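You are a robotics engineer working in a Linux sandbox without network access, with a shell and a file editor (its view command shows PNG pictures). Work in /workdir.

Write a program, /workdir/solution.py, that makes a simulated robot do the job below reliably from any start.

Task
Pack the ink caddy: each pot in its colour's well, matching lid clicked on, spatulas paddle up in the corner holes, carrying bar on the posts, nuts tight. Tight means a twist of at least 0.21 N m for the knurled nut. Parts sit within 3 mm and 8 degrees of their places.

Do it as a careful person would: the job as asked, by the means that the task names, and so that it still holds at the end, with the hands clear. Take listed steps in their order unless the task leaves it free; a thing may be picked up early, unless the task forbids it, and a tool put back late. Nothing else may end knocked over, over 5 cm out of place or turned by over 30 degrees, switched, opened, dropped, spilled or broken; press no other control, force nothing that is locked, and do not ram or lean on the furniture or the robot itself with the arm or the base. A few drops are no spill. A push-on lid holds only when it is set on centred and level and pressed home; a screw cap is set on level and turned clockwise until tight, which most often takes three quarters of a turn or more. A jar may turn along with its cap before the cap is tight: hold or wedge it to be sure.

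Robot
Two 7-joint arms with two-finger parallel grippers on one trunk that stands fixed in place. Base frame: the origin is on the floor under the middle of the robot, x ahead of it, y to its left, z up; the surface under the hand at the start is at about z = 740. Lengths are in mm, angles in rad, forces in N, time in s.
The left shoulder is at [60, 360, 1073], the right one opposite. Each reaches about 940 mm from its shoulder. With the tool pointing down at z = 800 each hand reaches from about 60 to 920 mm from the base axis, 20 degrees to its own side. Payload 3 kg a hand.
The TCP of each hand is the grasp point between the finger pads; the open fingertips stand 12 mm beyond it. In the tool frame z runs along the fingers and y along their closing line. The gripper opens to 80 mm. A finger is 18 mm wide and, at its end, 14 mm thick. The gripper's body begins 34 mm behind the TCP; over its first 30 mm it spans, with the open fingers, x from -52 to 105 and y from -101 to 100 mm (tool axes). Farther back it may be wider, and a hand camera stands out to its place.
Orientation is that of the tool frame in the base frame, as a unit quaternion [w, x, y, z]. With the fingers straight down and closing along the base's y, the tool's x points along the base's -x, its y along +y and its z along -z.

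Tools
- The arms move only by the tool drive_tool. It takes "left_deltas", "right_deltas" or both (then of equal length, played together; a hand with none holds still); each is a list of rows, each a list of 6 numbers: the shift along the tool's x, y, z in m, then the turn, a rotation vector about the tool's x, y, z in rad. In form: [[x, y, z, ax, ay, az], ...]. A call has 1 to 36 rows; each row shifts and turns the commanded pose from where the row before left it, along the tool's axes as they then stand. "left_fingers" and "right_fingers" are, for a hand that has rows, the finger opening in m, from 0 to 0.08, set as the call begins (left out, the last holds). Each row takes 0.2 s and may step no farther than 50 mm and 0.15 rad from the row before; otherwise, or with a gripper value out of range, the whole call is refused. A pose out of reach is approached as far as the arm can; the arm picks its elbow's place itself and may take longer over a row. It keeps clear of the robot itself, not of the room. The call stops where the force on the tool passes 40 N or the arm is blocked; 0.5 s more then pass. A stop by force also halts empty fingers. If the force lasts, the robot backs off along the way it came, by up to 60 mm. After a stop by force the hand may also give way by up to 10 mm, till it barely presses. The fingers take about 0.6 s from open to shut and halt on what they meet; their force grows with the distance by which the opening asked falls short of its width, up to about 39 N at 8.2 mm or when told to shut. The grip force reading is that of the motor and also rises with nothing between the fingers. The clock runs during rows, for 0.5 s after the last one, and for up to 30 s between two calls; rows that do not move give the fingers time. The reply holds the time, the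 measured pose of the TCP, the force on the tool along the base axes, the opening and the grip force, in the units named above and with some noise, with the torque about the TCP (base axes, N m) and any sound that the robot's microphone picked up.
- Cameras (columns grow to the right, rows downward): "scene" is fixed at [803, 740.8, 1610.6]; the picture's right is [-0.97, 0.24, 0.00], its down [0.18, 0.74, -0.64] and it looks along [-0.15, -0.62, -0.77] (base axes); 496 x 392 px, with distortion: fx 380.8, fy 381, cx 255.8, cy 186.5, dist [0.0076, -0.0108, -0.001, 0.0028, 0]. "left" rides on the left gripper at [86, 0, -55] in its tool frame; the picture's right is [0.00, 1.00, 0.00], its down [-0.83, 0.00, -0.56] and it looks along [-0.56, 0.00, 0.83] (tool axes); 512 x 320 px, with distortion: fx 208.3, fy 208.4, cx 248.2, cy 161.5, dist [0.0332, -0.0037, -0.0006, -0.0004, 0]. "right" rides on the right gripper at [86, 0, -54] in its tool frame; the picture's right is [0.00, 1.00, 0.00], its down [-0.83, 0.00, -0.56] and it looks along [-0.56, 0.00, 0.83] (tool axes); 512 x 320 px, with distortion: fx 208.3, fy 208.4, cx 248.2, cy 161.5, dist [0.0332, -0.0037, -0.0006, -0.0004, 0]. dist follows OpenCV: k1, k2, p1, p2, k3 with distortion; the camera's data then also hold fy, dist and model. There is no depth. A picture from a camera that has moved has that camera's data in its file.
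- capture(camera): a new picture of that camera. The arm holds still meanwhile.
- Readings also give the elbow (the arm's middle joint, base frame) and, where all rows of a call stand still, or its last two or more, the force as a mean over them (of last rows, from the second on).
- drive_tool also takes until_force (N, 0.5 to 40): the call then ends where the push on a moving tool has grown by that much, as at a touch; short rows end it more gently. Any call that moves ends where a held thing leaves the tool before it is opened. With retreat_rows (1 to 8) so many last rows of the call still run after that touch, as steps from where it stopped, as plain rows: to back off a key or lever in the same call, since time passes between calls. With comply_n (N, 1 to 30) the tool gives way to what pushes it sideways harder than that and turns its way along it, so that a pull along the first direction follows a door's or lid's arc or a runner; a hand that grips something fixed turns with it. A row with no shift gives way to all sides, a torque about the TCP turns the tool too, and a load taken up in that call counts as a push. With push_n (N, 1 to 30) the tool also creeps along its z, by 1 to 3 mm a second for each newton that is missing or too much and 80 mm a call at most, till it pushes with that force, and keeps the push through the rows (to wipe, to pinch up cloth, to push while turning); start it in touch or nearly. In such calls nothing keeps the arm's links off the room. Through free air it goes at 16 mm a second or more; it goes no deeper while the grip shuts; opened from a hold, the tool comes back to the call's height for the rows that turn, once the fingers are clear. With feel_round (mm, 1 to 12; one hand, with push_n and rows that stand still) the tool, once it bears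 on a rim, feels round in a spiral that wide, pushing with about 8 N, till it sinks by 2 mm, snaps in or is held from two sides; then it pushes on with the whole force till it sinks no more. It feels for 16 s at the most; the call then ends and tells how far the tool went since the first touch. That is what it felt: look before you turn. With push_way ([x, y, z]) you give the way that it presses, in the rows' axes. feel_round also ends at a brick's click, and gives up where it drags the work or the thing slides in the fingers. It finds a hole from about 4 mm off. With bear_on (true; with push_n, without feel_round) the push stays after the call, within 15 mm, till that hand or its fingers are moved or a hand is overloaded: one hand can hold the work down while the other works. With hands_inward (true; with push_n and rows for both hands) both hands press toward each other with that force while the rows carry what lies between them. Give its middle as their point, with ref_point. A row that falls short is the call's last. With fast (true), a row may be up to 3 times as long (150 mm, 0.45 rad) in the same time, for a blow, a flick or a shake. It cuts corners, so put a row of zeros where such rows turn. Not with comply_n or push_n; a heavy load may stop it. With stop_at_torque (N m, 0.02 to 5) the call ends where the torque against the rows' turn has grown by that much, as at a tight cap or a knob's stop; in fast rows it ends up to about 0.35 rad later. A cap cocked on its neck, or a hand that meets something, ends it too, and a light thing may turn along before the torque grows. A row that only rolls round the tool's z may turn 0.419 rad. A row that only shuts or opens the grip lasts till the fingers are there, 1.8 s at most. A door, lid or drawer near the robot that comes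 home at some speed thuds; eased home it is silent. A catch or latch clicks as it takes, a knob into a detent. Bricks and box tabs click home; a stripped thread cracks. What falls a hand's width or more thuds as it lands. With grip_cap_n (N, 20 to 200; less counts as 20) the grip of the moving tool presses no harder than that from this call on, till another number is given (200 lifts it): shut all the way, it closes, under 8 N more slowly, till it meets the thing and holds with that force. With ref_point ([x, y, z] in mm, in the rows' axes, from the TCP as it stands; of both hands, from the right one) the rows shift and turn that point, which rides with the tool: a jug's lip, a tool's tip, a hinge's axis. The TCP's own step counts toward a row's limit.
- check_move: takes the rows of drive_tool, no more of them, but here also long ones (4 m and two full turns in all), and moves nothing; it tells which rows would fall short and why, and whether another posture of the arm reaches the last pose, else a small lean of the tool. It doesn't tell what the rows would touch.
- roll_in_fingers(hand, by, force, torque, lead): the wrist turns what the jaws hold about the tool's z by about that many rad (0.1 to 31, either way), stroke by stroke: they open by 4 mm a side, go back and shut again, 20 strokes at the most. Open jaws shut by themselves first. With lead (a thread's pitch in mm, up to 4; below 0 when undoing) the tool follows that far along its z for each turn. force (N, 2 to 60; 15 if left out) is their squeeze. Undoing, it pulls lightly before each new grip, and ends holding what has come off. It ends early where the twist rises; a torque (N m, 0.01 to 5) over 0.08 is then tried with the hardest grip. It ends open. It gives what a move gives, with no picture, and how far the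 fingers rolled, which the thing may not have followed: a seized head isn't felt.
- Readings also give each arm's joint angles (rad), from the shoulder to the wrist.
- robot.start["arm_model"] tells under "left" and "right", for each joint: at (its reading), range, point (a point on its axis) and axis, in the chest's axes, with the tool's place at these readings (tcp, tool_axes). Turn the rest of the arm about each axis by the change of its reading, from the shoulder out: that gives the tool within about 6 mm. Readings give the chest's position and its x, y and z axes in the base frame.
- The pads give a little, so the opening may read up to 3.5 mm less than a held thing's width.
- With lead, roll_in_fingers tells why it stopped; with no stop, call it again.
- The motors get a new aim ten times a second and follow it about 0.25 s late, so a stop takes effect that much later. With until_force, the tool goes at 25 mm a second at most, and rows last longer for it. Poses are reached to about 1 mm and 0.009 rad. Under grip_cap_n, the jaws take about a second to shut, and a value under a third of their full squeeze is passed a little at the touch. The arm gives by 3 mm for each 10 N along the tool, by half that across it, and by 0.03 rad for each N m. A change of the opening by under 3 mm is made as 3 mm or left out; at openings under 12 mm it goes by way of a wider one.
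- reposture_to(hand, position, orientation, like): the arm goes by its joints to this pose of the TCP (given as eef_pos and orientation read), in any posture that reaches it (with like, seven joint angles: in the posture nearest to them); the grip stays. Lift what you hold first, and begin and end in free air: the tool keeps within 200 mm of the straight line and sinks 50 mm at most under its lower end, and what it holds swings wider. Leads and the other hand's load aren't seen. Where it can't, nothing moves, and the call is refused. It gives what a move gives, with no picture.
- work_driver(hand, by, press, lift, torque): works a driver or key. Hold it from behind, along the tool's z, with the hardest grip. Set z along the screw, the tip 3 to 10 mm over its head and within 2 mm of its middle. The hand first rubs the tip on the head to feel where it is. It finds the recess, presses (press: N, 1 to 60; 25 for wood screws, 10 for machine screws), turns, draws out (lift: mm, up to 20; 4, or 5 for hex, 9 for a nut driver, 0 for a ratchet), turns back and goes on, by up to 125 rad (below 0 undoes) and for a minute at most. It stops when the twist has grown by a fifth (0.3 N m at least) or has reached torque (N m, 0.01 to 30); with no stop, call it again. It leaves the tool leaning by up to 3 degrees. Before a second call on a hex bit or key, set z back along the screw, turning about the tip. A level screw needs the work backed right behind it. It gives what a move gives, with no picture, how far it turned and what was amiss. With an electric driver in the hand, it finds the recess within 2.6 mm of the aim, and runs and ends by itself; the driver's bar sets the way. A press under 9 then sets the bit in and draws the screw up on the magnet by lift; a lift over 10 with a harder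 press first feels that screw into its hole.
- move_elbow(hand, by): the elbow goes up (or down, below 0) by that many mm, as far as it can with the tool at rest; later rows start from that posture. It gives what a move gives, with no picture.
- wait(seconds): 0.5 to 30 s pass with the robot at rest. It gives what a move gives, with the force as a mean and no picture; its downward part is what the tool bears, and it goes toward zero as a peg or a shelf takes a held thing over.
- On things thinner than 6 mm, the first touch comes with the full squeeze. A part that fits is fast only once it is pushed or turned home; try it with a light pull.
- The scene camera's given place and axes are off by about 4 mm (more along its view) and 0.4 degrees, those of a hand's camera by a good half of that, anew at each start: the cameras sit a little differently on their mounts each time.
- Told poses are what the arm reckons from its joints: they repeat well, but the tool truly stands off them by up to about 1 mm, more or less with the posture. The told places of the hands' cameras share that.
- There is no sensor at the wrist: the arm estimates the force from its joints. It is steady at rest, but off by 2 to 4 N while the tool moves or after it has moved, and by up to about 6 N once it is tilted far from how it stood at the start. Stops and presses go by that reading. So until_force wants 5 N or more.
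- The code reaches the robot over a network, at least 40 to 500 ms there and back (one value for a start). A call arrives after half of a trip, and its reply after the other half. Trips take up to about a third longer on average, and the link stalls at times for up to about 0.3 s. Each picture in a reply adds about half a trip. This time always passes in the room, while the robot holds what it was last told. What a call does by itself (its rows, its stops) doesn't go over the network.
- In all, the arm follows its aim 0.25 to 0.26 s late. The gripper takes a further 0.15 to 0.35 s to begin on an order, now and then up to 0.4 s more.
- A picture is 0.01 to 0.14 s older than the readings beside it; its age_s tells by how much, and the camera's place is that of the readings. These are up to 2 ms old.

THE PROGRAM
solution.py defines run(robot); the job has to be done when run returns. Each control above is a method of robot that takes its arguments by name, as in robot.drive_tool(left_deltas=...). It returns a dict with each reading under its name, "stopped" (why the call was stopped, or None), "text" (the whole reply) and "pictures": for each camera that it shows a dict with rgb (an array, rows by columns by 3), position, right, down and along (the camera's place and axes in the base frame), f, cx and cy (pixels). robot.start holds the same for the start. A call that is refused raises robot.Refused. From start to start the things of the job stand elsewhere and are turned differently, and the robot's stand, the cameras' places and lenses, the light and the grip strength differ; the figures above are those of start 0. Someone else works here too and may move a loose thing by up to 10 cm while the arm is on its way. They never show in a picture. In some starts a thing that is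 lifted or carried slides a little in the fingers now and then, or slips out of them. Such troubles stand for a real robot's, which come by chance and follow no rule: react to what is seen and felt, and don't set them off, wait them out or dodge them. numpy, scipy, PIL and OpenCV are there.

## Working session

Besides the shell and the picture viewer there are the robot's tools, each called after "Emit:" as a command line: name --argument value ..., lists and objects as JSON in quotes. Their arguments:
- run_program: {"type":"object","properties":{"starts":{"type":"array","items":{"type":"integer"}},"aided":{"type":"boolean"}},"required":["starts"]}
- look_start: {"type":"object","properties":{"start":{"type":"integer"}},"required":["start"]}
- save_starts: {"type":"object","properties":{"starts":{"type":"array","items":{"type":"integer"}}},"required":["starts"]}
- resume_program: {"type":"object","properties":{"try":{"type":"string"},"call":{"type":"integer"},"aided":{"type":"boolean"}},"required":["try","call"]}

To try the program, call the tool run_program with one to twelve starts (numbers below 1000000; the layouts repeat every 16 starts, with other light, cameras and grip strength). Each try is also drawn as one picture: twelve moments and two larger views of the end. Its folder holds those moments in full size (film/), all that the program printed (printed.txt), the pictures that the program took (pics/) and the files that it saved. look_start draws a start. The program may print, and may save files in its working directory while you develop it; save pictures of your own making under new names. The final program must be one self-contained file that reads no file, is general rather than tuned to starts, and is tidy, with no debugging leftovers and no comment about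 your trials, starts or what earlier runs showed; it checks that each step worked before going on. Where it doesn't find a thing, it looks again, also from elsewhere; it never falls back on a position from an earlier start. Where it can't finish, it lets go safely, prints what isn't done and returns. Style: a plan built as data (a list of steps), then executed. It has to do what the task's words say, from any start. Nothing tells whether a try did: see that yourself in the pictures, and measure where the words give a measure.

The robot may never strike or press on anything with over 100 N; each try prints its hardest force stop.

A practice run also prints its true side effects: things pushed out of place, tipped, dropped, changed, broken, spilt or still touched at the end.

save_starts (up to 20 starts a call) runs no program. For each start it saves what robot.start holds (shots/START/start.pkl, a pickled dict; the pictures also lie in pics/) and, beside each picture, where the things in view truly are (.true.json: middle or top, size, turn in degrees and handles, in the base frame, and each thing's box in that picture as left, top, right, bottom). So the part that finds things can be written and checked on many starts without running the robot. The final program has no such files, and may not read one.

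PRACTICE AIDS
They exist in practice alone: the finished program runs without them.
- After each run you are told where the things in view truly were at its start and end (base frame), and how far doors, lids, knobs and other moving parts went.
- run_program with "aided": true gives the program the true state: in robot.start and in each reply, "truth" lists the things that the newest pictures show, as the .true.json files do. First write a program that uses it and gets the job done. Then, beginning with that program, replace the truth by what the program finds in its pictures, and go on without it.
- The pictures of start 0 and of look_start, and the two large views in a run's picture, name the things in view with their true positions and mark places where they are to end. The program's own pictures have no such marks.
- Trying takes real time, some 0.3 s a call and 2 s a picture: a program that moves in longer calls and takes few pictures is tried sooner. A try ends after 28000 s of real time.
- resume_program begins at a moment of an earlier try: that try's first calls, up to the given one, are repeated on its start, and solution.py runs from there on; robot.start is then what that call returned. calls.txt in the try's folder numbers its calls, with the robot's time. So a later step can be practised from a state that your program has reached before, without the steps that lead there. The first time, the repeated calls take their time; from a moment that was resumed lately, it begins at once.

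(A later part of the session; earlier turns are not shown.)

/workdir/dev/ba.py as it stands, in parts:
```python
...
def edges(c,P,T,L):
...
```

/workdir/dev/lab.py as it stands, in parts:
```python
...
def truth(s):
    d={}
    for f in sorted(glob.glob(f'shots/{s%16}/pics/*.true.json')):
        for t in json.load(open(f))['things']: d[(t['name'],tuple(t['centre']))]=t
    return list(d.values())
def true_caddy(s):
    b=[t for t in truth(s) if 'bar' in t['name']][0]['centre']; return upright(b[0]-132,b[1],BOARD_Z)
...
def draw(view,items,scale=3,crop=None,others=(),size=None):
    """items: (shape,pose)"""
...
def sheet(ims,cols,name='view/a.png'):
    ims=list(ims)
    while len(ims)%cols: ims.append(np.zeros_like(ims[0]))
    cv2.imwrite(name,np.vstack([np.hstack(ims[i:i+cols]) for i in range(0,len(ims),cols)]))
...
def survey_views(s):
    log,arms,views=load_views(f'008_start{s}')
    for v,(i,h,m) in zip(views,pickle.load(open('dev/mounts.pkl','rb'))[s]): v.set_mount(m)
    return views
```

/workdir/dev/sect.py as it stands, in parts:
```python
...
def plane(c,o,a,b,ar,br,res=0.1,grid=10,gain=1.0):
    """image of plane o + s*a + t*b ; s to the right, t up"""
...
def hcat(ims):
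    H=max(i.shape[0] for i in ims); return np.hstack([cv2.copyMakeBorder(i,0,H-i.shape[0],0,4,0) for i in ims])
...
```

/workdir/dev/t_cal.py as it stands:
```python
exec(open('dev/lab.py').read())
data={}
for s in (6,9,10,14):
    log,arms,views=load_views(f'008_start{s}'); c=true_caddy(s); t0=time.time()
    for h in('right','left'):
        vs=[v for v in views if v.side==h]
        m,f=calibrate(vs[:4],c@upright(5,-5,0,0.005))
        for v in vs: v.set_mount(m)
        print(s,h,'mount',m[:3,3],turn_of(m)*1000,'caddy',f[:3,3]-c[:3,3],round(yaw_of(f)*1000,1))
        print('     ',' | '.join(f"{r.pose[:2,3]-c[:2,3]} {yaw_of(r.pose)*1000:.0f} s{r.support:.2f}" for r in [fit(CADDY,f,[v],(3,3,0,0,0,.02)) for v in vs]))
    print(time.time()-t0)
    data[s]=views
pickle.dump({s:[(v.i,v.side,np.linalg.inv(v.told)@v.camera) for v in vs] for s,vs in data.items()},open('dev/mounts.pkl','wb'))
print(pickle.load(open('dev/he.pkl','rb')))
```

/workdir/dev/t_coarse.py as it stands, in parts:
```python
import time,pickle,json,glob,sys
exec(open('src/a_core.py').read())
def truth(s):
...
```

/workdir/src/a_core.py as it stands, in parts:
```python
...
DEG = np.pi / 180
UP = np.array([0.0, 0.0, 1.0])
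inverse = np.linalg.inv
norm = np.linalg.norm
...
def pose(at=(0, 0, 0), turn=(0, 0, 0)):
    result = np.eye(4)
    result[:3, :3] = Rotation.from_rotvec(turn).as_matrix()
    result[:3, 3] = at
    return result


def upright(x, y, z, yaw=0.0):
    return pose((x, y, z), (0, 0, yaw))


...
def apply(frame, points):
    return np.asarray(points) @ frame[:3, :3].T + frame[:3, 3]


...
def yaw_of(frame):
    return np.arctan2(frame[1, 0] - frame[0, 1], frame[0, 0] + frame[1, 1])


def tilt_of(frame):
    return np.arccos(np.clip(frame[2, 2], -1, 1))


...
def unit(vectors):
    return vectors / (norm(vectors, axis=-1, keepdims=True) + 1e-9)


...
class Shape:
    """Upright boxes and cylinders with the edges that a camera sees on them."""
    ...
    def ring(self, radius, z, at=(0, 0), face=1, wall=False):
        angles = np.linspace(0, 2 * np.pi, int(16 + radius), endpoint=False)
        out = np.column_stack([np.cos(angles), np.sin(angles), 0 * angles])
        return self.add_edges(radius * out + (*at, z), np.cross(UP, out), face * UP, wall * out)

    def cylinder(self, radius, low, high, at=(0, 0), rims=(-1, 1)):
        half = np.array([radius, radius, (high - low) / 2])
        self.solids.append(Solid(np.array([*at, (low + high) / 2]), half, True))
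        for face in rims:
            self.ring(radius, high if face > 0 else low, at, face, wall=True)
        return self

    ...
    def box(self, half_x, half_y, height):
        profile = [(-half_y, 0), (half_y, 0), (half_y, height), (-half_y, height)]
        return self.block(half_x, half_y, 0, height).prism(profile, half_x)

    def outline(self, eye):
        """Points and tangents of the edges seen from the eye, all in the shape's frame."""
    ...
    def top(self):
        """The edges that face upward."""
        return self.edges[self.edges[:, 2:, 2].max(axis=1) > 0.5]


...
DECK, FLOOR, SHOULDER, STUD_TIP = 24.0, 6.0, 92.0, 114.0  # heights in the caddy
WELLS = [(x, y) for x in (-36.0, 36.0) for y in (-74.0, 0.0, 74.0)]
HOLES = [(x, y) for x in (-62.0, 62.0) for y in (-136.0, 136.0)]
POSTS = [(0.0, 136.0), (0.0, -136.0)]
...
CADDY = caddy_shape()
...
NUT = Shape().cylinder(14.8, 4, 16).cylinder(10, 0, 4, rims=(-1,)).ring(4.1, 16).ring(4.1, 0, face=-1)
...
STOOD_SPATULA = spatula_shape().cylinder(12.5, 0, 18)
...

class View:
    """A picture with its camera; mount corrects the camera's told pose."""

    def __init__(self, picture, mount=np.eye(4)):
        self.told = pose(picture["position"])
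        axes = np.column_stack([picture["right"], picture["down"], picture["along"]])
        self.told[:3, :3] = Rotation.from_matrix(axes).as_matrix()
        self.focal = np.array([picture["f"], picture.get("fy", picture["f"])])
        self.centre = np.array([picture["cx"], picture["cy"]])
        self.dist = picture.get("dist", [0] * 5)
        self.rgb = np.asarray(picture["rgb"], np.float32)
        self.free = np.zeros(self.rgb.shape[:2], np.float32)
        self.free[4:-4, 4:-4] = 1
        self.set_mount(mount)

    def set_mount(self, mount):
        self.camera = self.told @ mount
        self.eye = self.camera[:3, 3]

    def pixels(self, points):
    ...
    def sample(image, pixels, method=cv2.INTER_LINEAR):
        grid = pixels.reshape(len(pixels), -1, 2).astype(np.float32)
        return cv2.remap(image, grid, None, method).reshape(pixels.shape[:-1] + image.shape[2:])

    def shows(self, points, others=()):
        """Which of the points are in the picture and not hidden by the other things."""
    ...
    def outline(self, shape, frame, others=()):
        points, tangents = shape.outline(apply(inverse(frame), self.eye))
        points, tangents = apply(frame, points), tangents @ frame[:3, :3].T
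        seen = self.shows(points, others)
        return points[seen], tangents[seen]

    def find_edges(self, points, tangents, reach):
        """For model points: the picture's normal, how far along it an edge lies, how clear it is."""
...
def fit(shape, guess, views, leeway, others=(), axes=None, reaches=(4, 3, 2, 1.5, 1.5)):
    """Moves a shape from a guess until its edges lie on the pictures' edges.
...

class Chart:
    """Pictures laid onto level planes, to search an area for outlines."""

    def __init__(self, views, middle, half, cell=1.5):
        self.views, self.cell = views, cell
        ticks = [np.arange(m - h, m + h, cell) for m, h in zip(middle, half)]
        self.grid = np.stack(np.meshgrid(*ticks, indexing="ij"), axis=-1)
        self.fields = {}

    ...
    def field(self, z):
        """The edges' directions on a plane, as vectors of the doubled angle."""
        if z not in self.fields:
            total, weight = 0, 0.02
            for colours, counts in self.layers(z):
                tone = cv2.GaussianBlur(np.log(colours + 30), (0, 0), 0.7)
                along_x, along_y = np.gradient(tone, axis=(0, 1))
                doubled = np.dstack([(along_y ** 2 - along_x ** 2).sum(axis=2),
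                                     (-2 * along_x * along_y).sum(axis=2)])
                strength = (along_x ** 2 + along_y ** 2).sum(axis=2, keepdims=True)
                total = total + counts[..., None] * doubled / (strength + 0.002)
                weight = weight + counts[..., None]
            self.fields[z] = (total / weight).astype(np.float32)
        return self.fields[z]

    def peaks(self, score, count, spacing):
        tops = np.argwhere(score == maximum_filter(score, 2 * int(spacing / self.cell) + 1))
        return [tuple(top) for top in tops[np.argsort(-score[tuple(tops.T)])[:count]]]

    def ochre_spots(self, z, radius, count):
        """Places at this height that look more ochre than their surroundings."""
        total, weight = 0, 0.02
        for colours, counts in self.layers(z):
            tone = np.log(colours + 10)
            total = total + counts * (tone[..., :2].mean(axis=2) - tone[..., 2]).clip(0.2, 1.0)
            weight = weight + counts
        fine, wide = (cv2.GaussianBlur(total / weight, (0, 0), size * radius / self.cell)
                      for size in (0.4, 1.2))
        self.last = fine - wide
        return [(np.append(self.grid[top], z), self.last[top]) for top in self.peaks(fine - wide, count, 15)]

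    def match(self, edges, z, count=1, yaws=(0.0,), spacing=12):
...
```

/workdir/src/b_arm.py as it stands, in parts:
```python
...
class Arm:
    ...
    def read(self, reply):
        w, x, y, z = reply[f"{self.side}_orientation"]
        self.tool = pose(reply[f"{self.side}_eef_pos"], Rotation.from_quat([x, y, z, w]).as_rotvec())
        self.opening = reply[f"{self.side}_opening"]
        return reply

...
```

View /workdir/view/a.png

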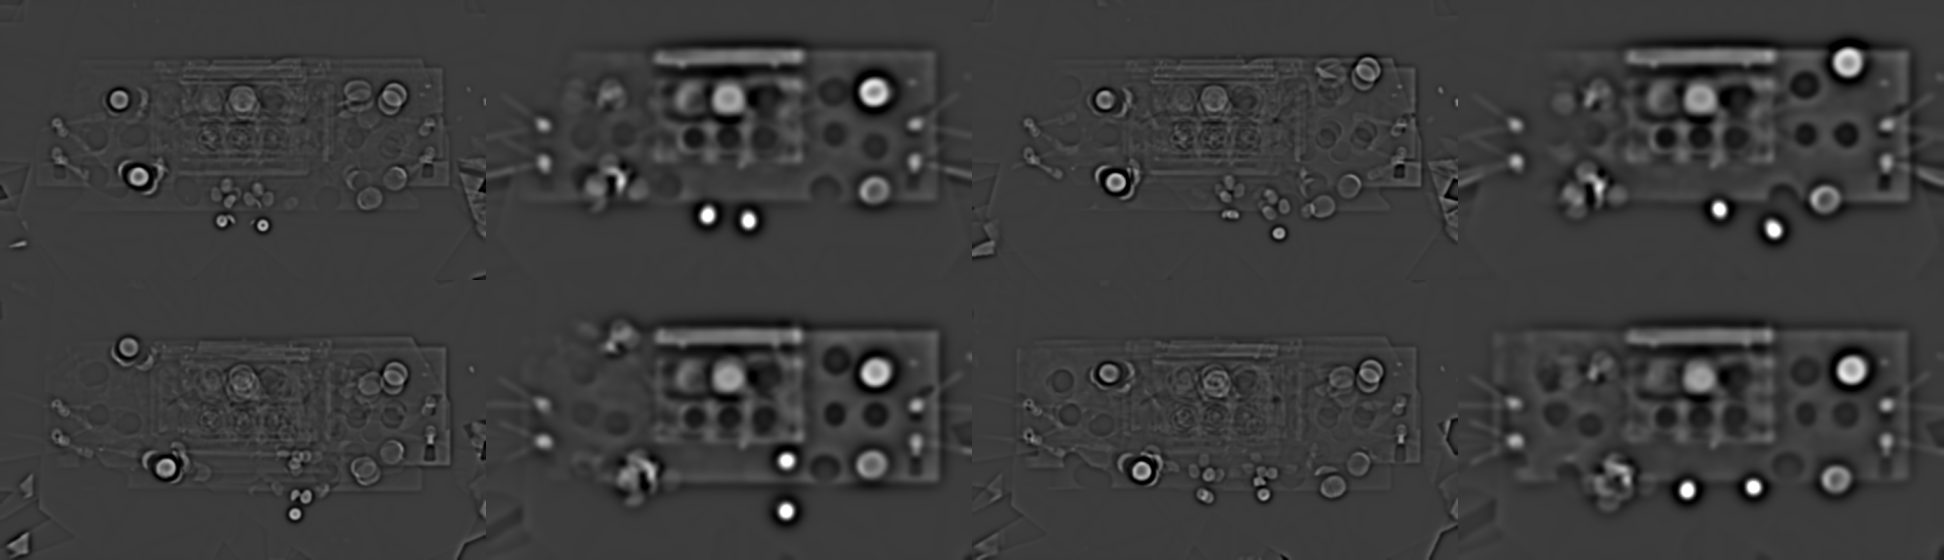

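```bash
cd /workdir && python3 - <<'E'
s=open('src/a_core.py').read()
s=s.replace('''        self.last = fine - wide
        return [(np.append(self.grid[top], z), self.last[top]) for top in self.peaks(fine - wide, count, 15)]
''','''        return [self.grid[top] for top in self.peaks(fine - wide, count, 15) if (fine - wide)[top] > 0.05]
''')
s=s.replace('''class View:
''','''def edge_field(colours):
    """The directions of a picture's edges, as vectors of the doubled angle."""
    tone = cv2.GaussianBlur(np.log(colours + 30), (0, 0), 0.7)
    down, right = np.gradient(tone, axis=(0, 1))
    doubled = np.dstack([(right ** 2 - down ** 2).sum(axis=2), (-2 * down * right).sum(axis=2)])
    return doubled / ((down ** 2 + right ** 2).sum(axis=2, keepdims=True) + 0.002)


class View:
''')
old=s[s.index("                tone = cv2.GaussianBlur(np.log(colours + 30), (0, 0), 0.7)\n                along_x"):s.index("                weight = weight + counts[..., None]")]
s=s.replace(old,"                total = total + counts[..., None] * edge_field(colours)\n")
s=s.replace('''        """The edges' directions on a plane, as vectors of the doubled angle."""\n''','')
s=s.replace('''        self.set_mount(mount)

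''','''        self.field = edge_field(self.rgb)
        self.set_mount(mount)

''',1)
s=s.replace('''class Chart:''','''def lattice(*spans):
    """All shifts along x, y and z, each given as (how far, in what steps)."""
    ticks = [np.arange(-far, far + 0.01, step) for far, step in spans]
    return np.stack(np.meshgrid(*ticks), axis=-1).reshape(-1, 3)


def search(shape, guesses, shifts, views, others=(), count=2):
    """The shifted guesses that agree best with the pictures' edges."""
    ranked = []
    for guess in guesses:
        total, seen = np.zeros(len(shifts)), 4
        for view in views:
            points, tangents = view.outline(shape, guess, others)
            if len(points):
                right, down = unit(view.pixels(points + 0.3 * tangents) - view.pixels(points)).T
                doubled = np.column_stack([down ** 2 - right ** 2, 2 * down * right])
                field = view.sample(view.field, view.pixels(points + shifts[:, None]))
                total, seen = total + (field * doubled).sum(axis=(1, 2)), seen + len(points)
        ranked.append((total.max() / seen, pose(shifts[total.argmax()]) @ guess))
    return [frame for _, frame in sorted(ranked, key=lambda entry: -entry[0])[:count]]


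class Chart:''')
open('src/a_core.py','w').write(s)
E
cat > dev/t_det2.py <<'E'
exec(open('dev/lab.py').read())
def near(views,at,n=4):
    vs=[v for v in views if v.shows(at[None]+[[0,0,0],[0,0,30]]).all()]
    return sorted(vs,key=lambda v:norm(v.eye-at))[:n]
def settled(shape,frame,xy,floor):
    P=apply(frame,shape.edges[:,0]); mid=(P.max(0)+P.min(0))/2
    return pose((xy[0]-mid[0],xy[1]-mid[1],floor-P[:,2].min()))@frame
ims=[]
for s in (6,9,10,14):
    views=survey_views(s); c=true_caddy(s); t0=time.time(); ch=Chart(views,c[:2,3]-(40,0),(300,520)); tr=truth(s)
    for xy in ch.ochre_spots(760,14,12):
        vs=near(views,np.r_[xy,760])
        G=search(STOOD_SPATULA,[upright(*xy,752,y*DEG) for y in range(0,180,30)],lattice((8,1.5),(8,1.5),(0,1)),vs)
        f=max((fit(STOOD_SPATULA,g,vs,(2,2,.3,0,0,.3)) for g in G),key=lambda f:f.support)
        G=[settled(NUT,upright(0,0,0,a*DEG)@pose(turn=(0,t*DEG,0)),xy,z) for z in (740,752) for t in (0,25,45,90,180) for a in (range(0,360,30) if 0<t<180 else [0])]
        F=sorted((fit(NUT,g,vs,(2,2,1,.2,.2,.2),axes=pose(apply(g,(0,0,9)))) for g in search(NUT,G,lattice((6,1.5),(6,1.5),(0,1)),vs,count=5)),key=lambda f:-f.support); n=F[0]
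        if max(f.support,n.support)>.25:
            print(s,xy-c[:2,3],f"spat {f.support:.2f} {f.pose[:2,3]-c[:2,3]} {yaw_of(f.pose)/DEG:.0f}",' nut',*[f"{n.support:.2f} z{apply(n.pose,NUT.edges[:,0])[:,2].min():.0f} t{tilt_of(n.pose)/DEG:.0f}a{np.arctan2(n.pose[1,2],n.pose[0,2])/DEG:.0f}" for n in F[:4]])
        if n.support>.38 and tilt_of(n.pose)>.2: ims+=[draw(v,[(NUT,n.pose)],crop=(apply(n.pose,(0,0,9)),26),size=300) for v in vs]
    print(time.time()-t0)
    a=np.arange(12)*np.pi/6; ring=np.c_[np.cos(a),np.sin(a),0*a]
    def col(P,N=None):
        out=[]
        for v in near(views,P.mean(0),5):
            ok=v.shows(P)&(True if N is None else (N*unit(v.eye-P)).sum(1)>.2)
            if ok.sum()>1: out.append(np.median(v.sample(v.rgb,v.pixels(P[ok])),0))
        return np.median(out,0).astype(int)
    for k in ('ink pot','lid'):
        print('  ',k,*[(t['name'][:3],col(ring*14+[*t['centre'][:2],765 if k=='lid' else 800]).tolist())+((col(ring*24+[*t['centre'][:2],780],ring).tolist(),) if k!='lid' else ()) for t in sorted(tr,key=lambda t:t['name']) if k in t['name']])
    print('   rings',*[col(apply(c,ring*28.2+[*w,24])).tolist() for w in WELLS])
sheet(ims,4)
E
python3 dev/t_det2.py
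```

```text
6 [-202.   44.] spat 0.11 [-205.71   44.53] -1  nut 0.70 z740 t1a-66 0.68 z741 t2a-66 0.68 z741 t1a-13 0.68 z741 t2a41
6 [-212.5  -43. ] spat 0.19 [-218.15  -44.13] 90  nut 0.72 z740 t1a-87 0.70 z740 t2a59 0.70 z740 t2a2 0.70 z740 t4a-45
6 [  78.5 -302.5] spat 0.13 [  74.64 -312.06] 150  nut 0.25 z741 t40a-109 0.24 z742 t16a167 0.23 z741 t16a-174 0.22 z741 t30a-134
6 [ -8.5 398. ] spat 0.49 [-10.14 395.65] 1  nut 0.28 z751 t10a138 0.27 z753 t21a-62 0.27 z753 t22a-51 0.25 z741 t39a-158
6 [-89.5 393.5] spat 0.48 [-85.36 395.46] -1  nut 0.27 z741 t37a-124 0.26 z741 t31a-91 0.23 z751 t78a83 0.22 z739 t82a88
6 [ -89.5 -398.5] spat 0.46 [ -84.07 -399.03] -0  nut 0.32 z740 t25a92 0.32 z740 t39a89 0.32 z740 t27a87 0.25 z741 t21a-163
6 [ 138.5 -143.5] spat 0.16 [ 132.99 -142.23] 123  nut 0.36 z752 t25a67 0.34 z750 t14a59 0.34 z752 t25a62 0.32 z752 t48a-3
4.437023878097534
   ink pot ('bla', [41, 42, 44], [36, 34, 32]) ('blu', [59, 80, 144], [28, 43, 76]) ('gre', [62, 111, 79], [36, 75, 40]) ('pin', [181, 98, 137], [105, 67, 75]) ('red', [149, 41, 44], [106, 38, 33]) ('yel', [180, 145, 35], [124, 97, 24])
   lid ('bla', [44, 43, 44]) ('blu', [76, 97, 152]) ('gre', [40, 107, 58]) ('red', [166, 76, 72]) ('yel', [160, 129, 20])
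   rings [167, 93, 124] [41, 40, 39] [53, 105, 62] [51, 60, 66] [91, 68, 34] [95, 40, 36]
9 [-188.5  -40. ] spat 0.12 [-189.32  -37.85] 62  nut 0.46 z739 t91a178 0.41 z739 t87a-2 0.34 z739 t24a7 0.28 z739 t36a-46
9 [-233.5 -155.5] spat 0.15 [-237.25 -158.27] 119  nut 0.71 z739 t1a165 0.70 z740 t0a35 0.70 z740 t1a123 0.68 z740 t2a-65
9 [-86.5 393.5] spat 0.52 [-84.67 395.64] -0  nut 0.26 z751 t6a-87 0.24 z752 t40a151 0.22 z752 t43a-170 0.21 z751 t103a-93
9 [27.5 -2.5] spat 0.10 [ 34.99 -10.72] 2  nut 0.26 z739 t51a-2 0.22 z753 t20a-23 0.22 z753 t19a25 0.22 z753 t20a45
9 [ 138.5 -145. ] spat 0.10 [ 130.8  -142.94] 1  nut 0.32 z752 t25a62 0.30 z752 t48a-3 0.27 z752 t38a119 0.26 z741 t42a2
9 [ -7. 398.] spat 0.55 [ -9.85 395.54] -1  nut 0.30 z740 t21a-78 0.30 z752 t3a-77 0.30 z739 t11a-58 0.30 z740 t24a-61
9 [ -89.5 -398.5] spat 0.51 [ -85.25 -398.41] -2  nut 0.30 z740 t44a94 0.30 z740 t29a85 0.28 z738 t12a43 0.28 z740 t32a145
9 [  -8.5 -400. ] spat 0.51 [ -10.41 -398.4 ] 180  nut 0.34 z741 t44a117 0.32 z740 t27a141 0.31 z740 t27a136 0.30 z740 t28a96
4.538390159606934
   ink pot ('bla', [41, 40, 42], [33, 30, 26]) ('blu', [68, 109, 220], [40, 57, 97]) ('gre', [57, 150, 86], [37, 75, 44]) ('pin', [254, 169, 230], [183, 92, 121]) ('red', [157, 34, 35], [92, 27, 26]) ('yel', [247, 209, 55], [153, 117, 27])
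   lid ('bla', [34, 32, 31]) ('blu', [53, 70, 122]) ('gre', [40, 95, 49]) ('red', [172, 105, 95]) ('yel', [169, 131, 16])
   rings [155, 77, 103] [38, 35, 32] [48, 90, 52] [42, 52, 38] [80, 56, 27] [73, 36, 32]
10 [-235.  -122.5] spat 0.13 [-238.01 -122.21] 119  nut 0.63 z740 t2a-140 0.61 z741 t5a-89 0.60 z741 t4a-59 0.60 z741 t6a-107
10 [-127. -124.] spat 0.13 [-126.95 -122.06] 155  nut 0.59 z751 t3a32 0.51 z751 t14a17 0.50 z751 t14a52 0.50 z751 t15a27
10 [-86.5 398. ] spat 0.55 [-85.44 395.04] -2  nut 0.33 z750 t9a98 0.33 z740 t31a-115 0.31 z740 t27a-90 0.30 z740 t30a-132
10 [ -11.5 -401.5] spat 0.47 [  -9.88 -401.92] 179  nut 0.34 z739 t28a97 0.32 z739 t27a84 0.32 z740 t22a132 0.31 z741 t37a121
10 [ 138.5 -145. ] spat 0.12 [ 131.97 -144.82] 146  nut 0.31 z751 t6a63 0.30 z752 t15a80 0.29 z753 t10a99 0.25 z752 t46a2
10 [ -91.  -401.5] spat 0.53 [ -84.91 -401.84] -1  nut 0.35 z740 t45a77 0.33 z740 t47a70 0.31 z739 t32a49 0.30 z739 t28a73
10 [111.5 252.5] spat 0.14 [117.5  261.09] 115  nut 0.27 z740 t38a-35 0.26 z752 t36a42 0.25 z753 t39a-29 0.24 z752 t23a6
4.575754165649414
   ink pot ('bla', [50, 50, 52], [34, 33, 31]) ('blu', [76, 102, 181], [38, 52, 84]) ('gre', [57, 136, 73], [34, 74, 40]) ('pin', [241, 136, 181], [164, 91, 109]) ('red', [159, 55, 56], [110, 24, 22]) ('yel', [191, 157, 30], [145, 113, 24])
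   lid ('bla', [37, 34, 32]) ('blu', [57, 78, 137]) ('gre', [40, 99, 51]) ('red', [162, 48, 46]) ('yel', [171, 133, 18])
   rings [163, 81, 114] [40, 38, 37] [44, 94, 54] [46, 52, 43] [78, 53, 28] [82, 41, 38]
14 [-191.5   29. ] spat 0.12 [-194.88   26.62] 59  nut 0.50 z740 t1a-152 0.46 z741 t4a-65 0.45 z740 t15a-98 0.44 z741 t6a-11
14 [-182.5 -112. ] spat 0.13 [-184.33 -112.58] 61  nut 0.64 z740 t24a-180 0.64 z740 t24a178 0.64 z740 t24a177 0.63 z740 t24a177
14 [-85. 401.] spat 0.49 [-84.6  395.38] -1  nut 0.27 z741 t42a-147 0.27 z739 t11a-75 0.26 z740 t25a-178 0.23 z741 t24a-130
14 [ -10.  -398.5] spat 0.41 [  -8.37 -397.91] -9  nut 0.34 z751 t5a84 0.29 z740 t24a116 0.28 z740 t22a147 0.28 z740 t25a96
14 [ -88.  -398.5] spat 0.47 [ -83.15 -398.86] -7  nut 0.34 z750 t12a27 0.31 z741 t43a76 0.30 z740 t26a68 0.29 z740 t27a51
14 [ -4. 401.] spat 0.49 [ -9.63 395.1 ] -1  nut 0.29 z751 t6a97 0.27 z740 t31a51 0.26 z740 t25a-85 0.22 z740 t91a39
4.4810144901275635
   ink pot ('bla', [22, 21, 21], [24, 21, 18]) ('blu', [43, 69, 137], [29, 34, 53]) ('gre', [57, 115, 68], [25, 47, 23]) ('pin', [197, 98, 134], [108, 50, 62]) ('red', [96, 33, 34], [58, 12, 9]) ('yel', [124, 99, 25], [92, 70, 9])
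   lid ('bla', [27, 25, 24]) ('blu', [39, 57, 103]) ('gre', [29, 73, 39]) ('red', [134, 47, 46]) ('yel', [133, 104, 17])
   rings [122, 61, 84] [27, 25, 25] [34, 69, 39] [25, 33, 36] [64, 46, 21] [61, 27, 24]
```

View /workdir/view/a.png

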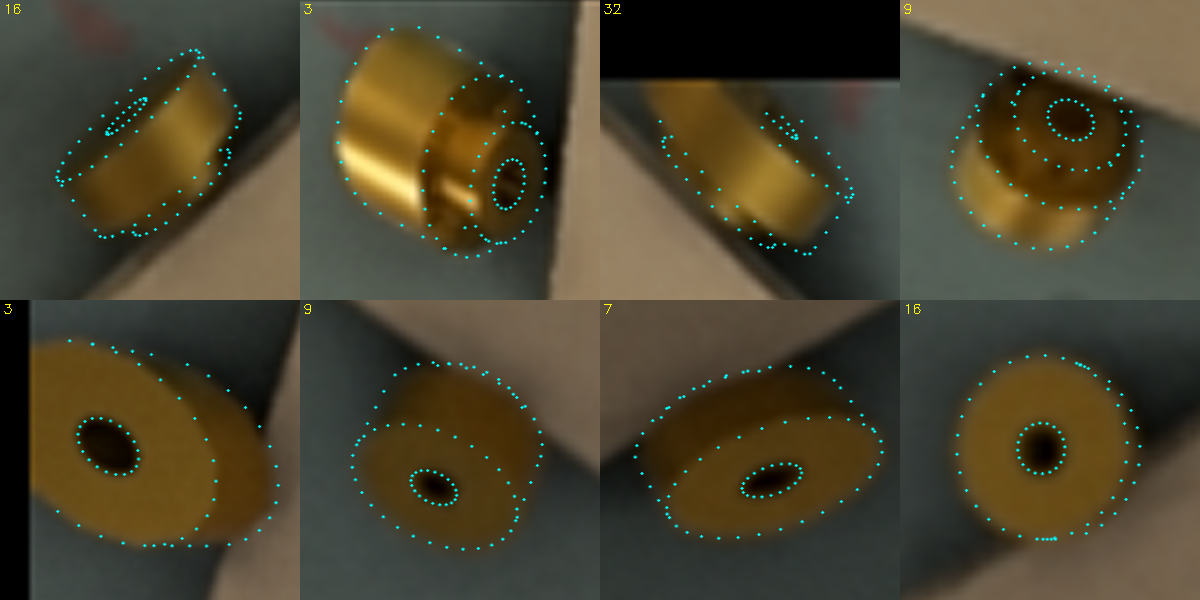

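```bash
cd /workdir && cat > dev/t_cad.py <<'E'
exec(open('dev/lab.py').read())
sys.path.insert(0,'dev')
from sect import plane,hcat
class W:
    def __init__(s,v): s.rgb=v.rgb.astype(np.uint8); s.project=v.pixels; s.p=v.eye
views=survey_views(10); c=true_caddy(10); ims=[]
for v in (views[8],views[10]):
    f=fit(CADDY,c,[v],(3,3,0,0,0,.02)).pose
    im=plane(W(v),apply(f,(0,0,24)),-f[:3,1],f[:3,0],(-165,165),(-100,100),res=0.33,grid=20,gain=1.4)
    for p in CADDY.top()[:,0]: cv2.circle(im,(int((-p[1]+165)/.33),int((100-p[0])/.33)),1,(255,255,255),-1)
    ims.append(im)
cv2.imwrite('view/a.png',hcat(ims))
E
python3 dev/t_cad.py
```

```text
(no output)
```

View /workdir/view/a.png

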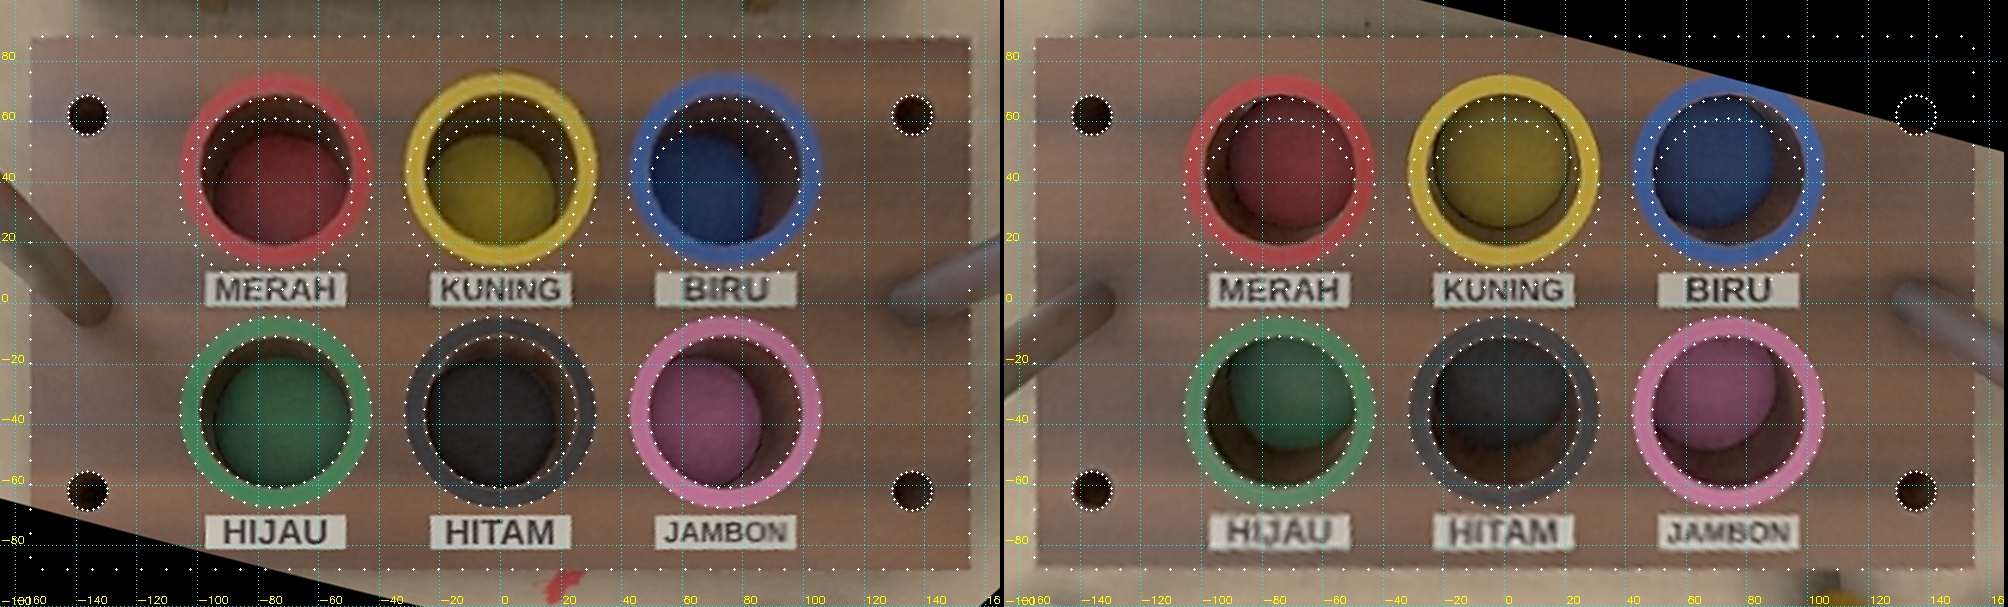

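```bash
cd /workdir && sed -i 's/for x in (-36.0, 36.0) for y in/for x in (-36.0, 44.0) for y in/' src/a_core.py && python3 dev/t_cal.py | grep mount && cat > dev/t_cad2.py <<'E'
exec(open('dev/lab.py').read())
feats={f'out{i}':Shape().ring(31.5,DECK,w) for i,w in enumerate(WELLS)}|{f'in{i}':Shape().ring(25,DECK,w) for i,w in enumerate(WELLS)}|{f'hole{i}':Shape().ring(6.5,DECK,w) for i,w in enumerate(HOLES)}
feats|={f'post{i}':Shape().cylinder(8,DECK,SHOULDER,w,rims=(1,)) for i,w in enumerate(POSTS)}|{f'stud{i}':Shape().cylinder(4,SHOULDER,STUD_TIP,w,rims=()) for i,w in enumerate(POSTS)}
rows={k:[] for k in feats}; box=[]
for s in (6,9,10,14):
    views=survey_views(s); c=true_caddy(s)
    for v in views[:4]+views[7:11]:
        f=fit(CADDY,c,[v],(3,3,0,0,0,.02)).pose
        for k,sh in feats.items():
            P,T=v.outline(sh,f)
            if len(P)<10: continue
            n,o,w=v.find_edges(P,T,2); mid=apply(f,sh.solids[0].centre if sh.solids else sh.edges[:,0].mean(0)); out=unit((P-mid)*(1,1,0))
            d=lambda D:((v.pixels(P+.1*D)-v.pixels(P))*n).sum(1)/.1
            rows[k].append(np.c_[d(np.eye(3)[0]),d(np.eye(3)[1]),d(UP),d(out),o,w])
        P,T=v.outline(Shape().box(88,155,DECK),f); n,o,w=v.find_edges(P,T,2); L=apply(inverse(f),P); d=lambda D:((v.pixels(P+.1*D)-v.pixels(P))*n).sum(1)/.1
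        box.append(np.c_[d(np.eye(3)[0])*np.sign(L[:,0])*(abs(L[:,0])>87.9),d(np.eye(3)[1])*np.sign(L[:,1])*(abs(L[:,1])>154.9),d(UP)*(L[:,2]>23.9),d(UP)*(L[:,2]<.1),o,w])
rows['box']=box
for k in rows:
    M=np.vstack(rows[k]); x=np.zeros(4)
    for _ in range(8):
        w=M[:,5]/(1+((M[:,4]-M[:,:4]@x)/.6)**2)**2; x=np.linalg.solve(M[:,:4].T*w@M[:,:4]+np.eye(4),M[:,:4].T*w@M[:,4])
    print(k,x,end=' ; ')
print()
views=survey_views(9); c=true_caddy(9); g=pose((c[0,3]-181,c[1,3]-40,754.5),(0,-np.pi/2,0)); vs=sorted(views,key=lambda v:norm(v.eye-g[:3,3]))[:5]
for b in (4,5,6,7):
    print(b,[round(fit(Shape().cylinder(14.8,b,16).cylinder(r,0,b,rims=(-1,)).ring(4.1,16).ring(4.1,0,face=-1),g,vs,(2,2,1,.2,.2,.2)).support,2) for r in (7,8,9,10,11)])
E
python3 dev/t_cad2.py
```

```text
6 right mount [-0.33  4.53 -1.53] [-2.55 -1.14  0.59] caddy [ 0.55  1.05 -0.04] 3.5
6 left mount [ 0.77 -0.69  1.05] [-0.89  0.12  0.15] caddy [-0.53  0.24  0.01] -1.2
9 right mount [ 1.12  0.66 -3.94] [-5.85 -0.59 -0.64] caddy [ 0.15  1.43 -0.04] -1.5
9 left mount [-0.46  0.45 -1.99] [ 0.48 -0.49  0.19] caddy [ 0.41  0.75 -0.02] 0.8
10 right mount [-0.05  1.82  0.28] [-1.39 -2.79  3.28] caddy [-1.07 -1.87 -0.09] 1.2
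10 left mount [-0.62 -1.88  0.62] [-4.13  3.68  2.85] caddy [0.27 0.06 0.01] 1.9
14 right mount [-2.07 -2.06  2.57] [-1.23  1.5   4.37] caddy [0.14 2.09 0.19] 0.5
14 left mount [ 0.61 -2.12 -2.57] [3.09 4.7  2.6 ] caddy [ 0.78  0.3  -0.01] 3.6
out0 [-0.01 -0.03  0.12  0.04] ; out1 [-0.07  0.01  0.1  -0.2 ] ; out2 [-0.01  0.02  0.14 -0.02] ; out3 [0.02 0.01 0.27 0.05] ; out4 [-0.04 -0.    0.22  0.04] ; out5 [-0.06  0.01  0.21  0.07] ; in0 [-0.02 -0.04 -0.12  0.17] ; in1 [-0.12  0.02 -0.26 -0.51] ; in2 [-0.02  0.05 -0.18 -0.08] ; in3 [ 0.   -0.02 -0.08 -0.13] ; in4 [ 0.02 -0.01 -0.06  0.21] ; in5 [ 0.07  0.   -0.1  -0.11] ; hole0 [-0.06 -0.1  -0.12 -0.09] ; hole1 [-0.01  0.04 -0.1  -0.13] ; hole2 [-0.02 -0.06 -0.04 -0.16] ; hole3 [ 0.04  0.13 -0.08 -0.17] ; post0 [-0.07 -0.02  0.16 -0.09] ; post1 [-0.05 -0.02  0.08 -0.06] ; stud0 [-0.09  0.05 -0.   -0.03] ; stud1 [-0.04 -0.06 -0.   -0.11] ; box [-0.02  0.06 -0.24  0.5 ] ; 
4 [np.float64(0.49), np.float64(0.52), np.float64(0.54), np.float64(0.48), np.float64(0.45)]
5 [np.float64(0.53), np.float64(0.56), np.float64(0.57), np.float64(0.53), np.float64(0.49)]
6 [np.float64(0.48), np.float64(0.5), np.float64(0.52), np.float64(0.47), np.float64(0.43)]
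7 [np.float64(0.43), np.float64(0.45), np.float64(0.46), np.float64(0.42), np.float64(0.39)]
```

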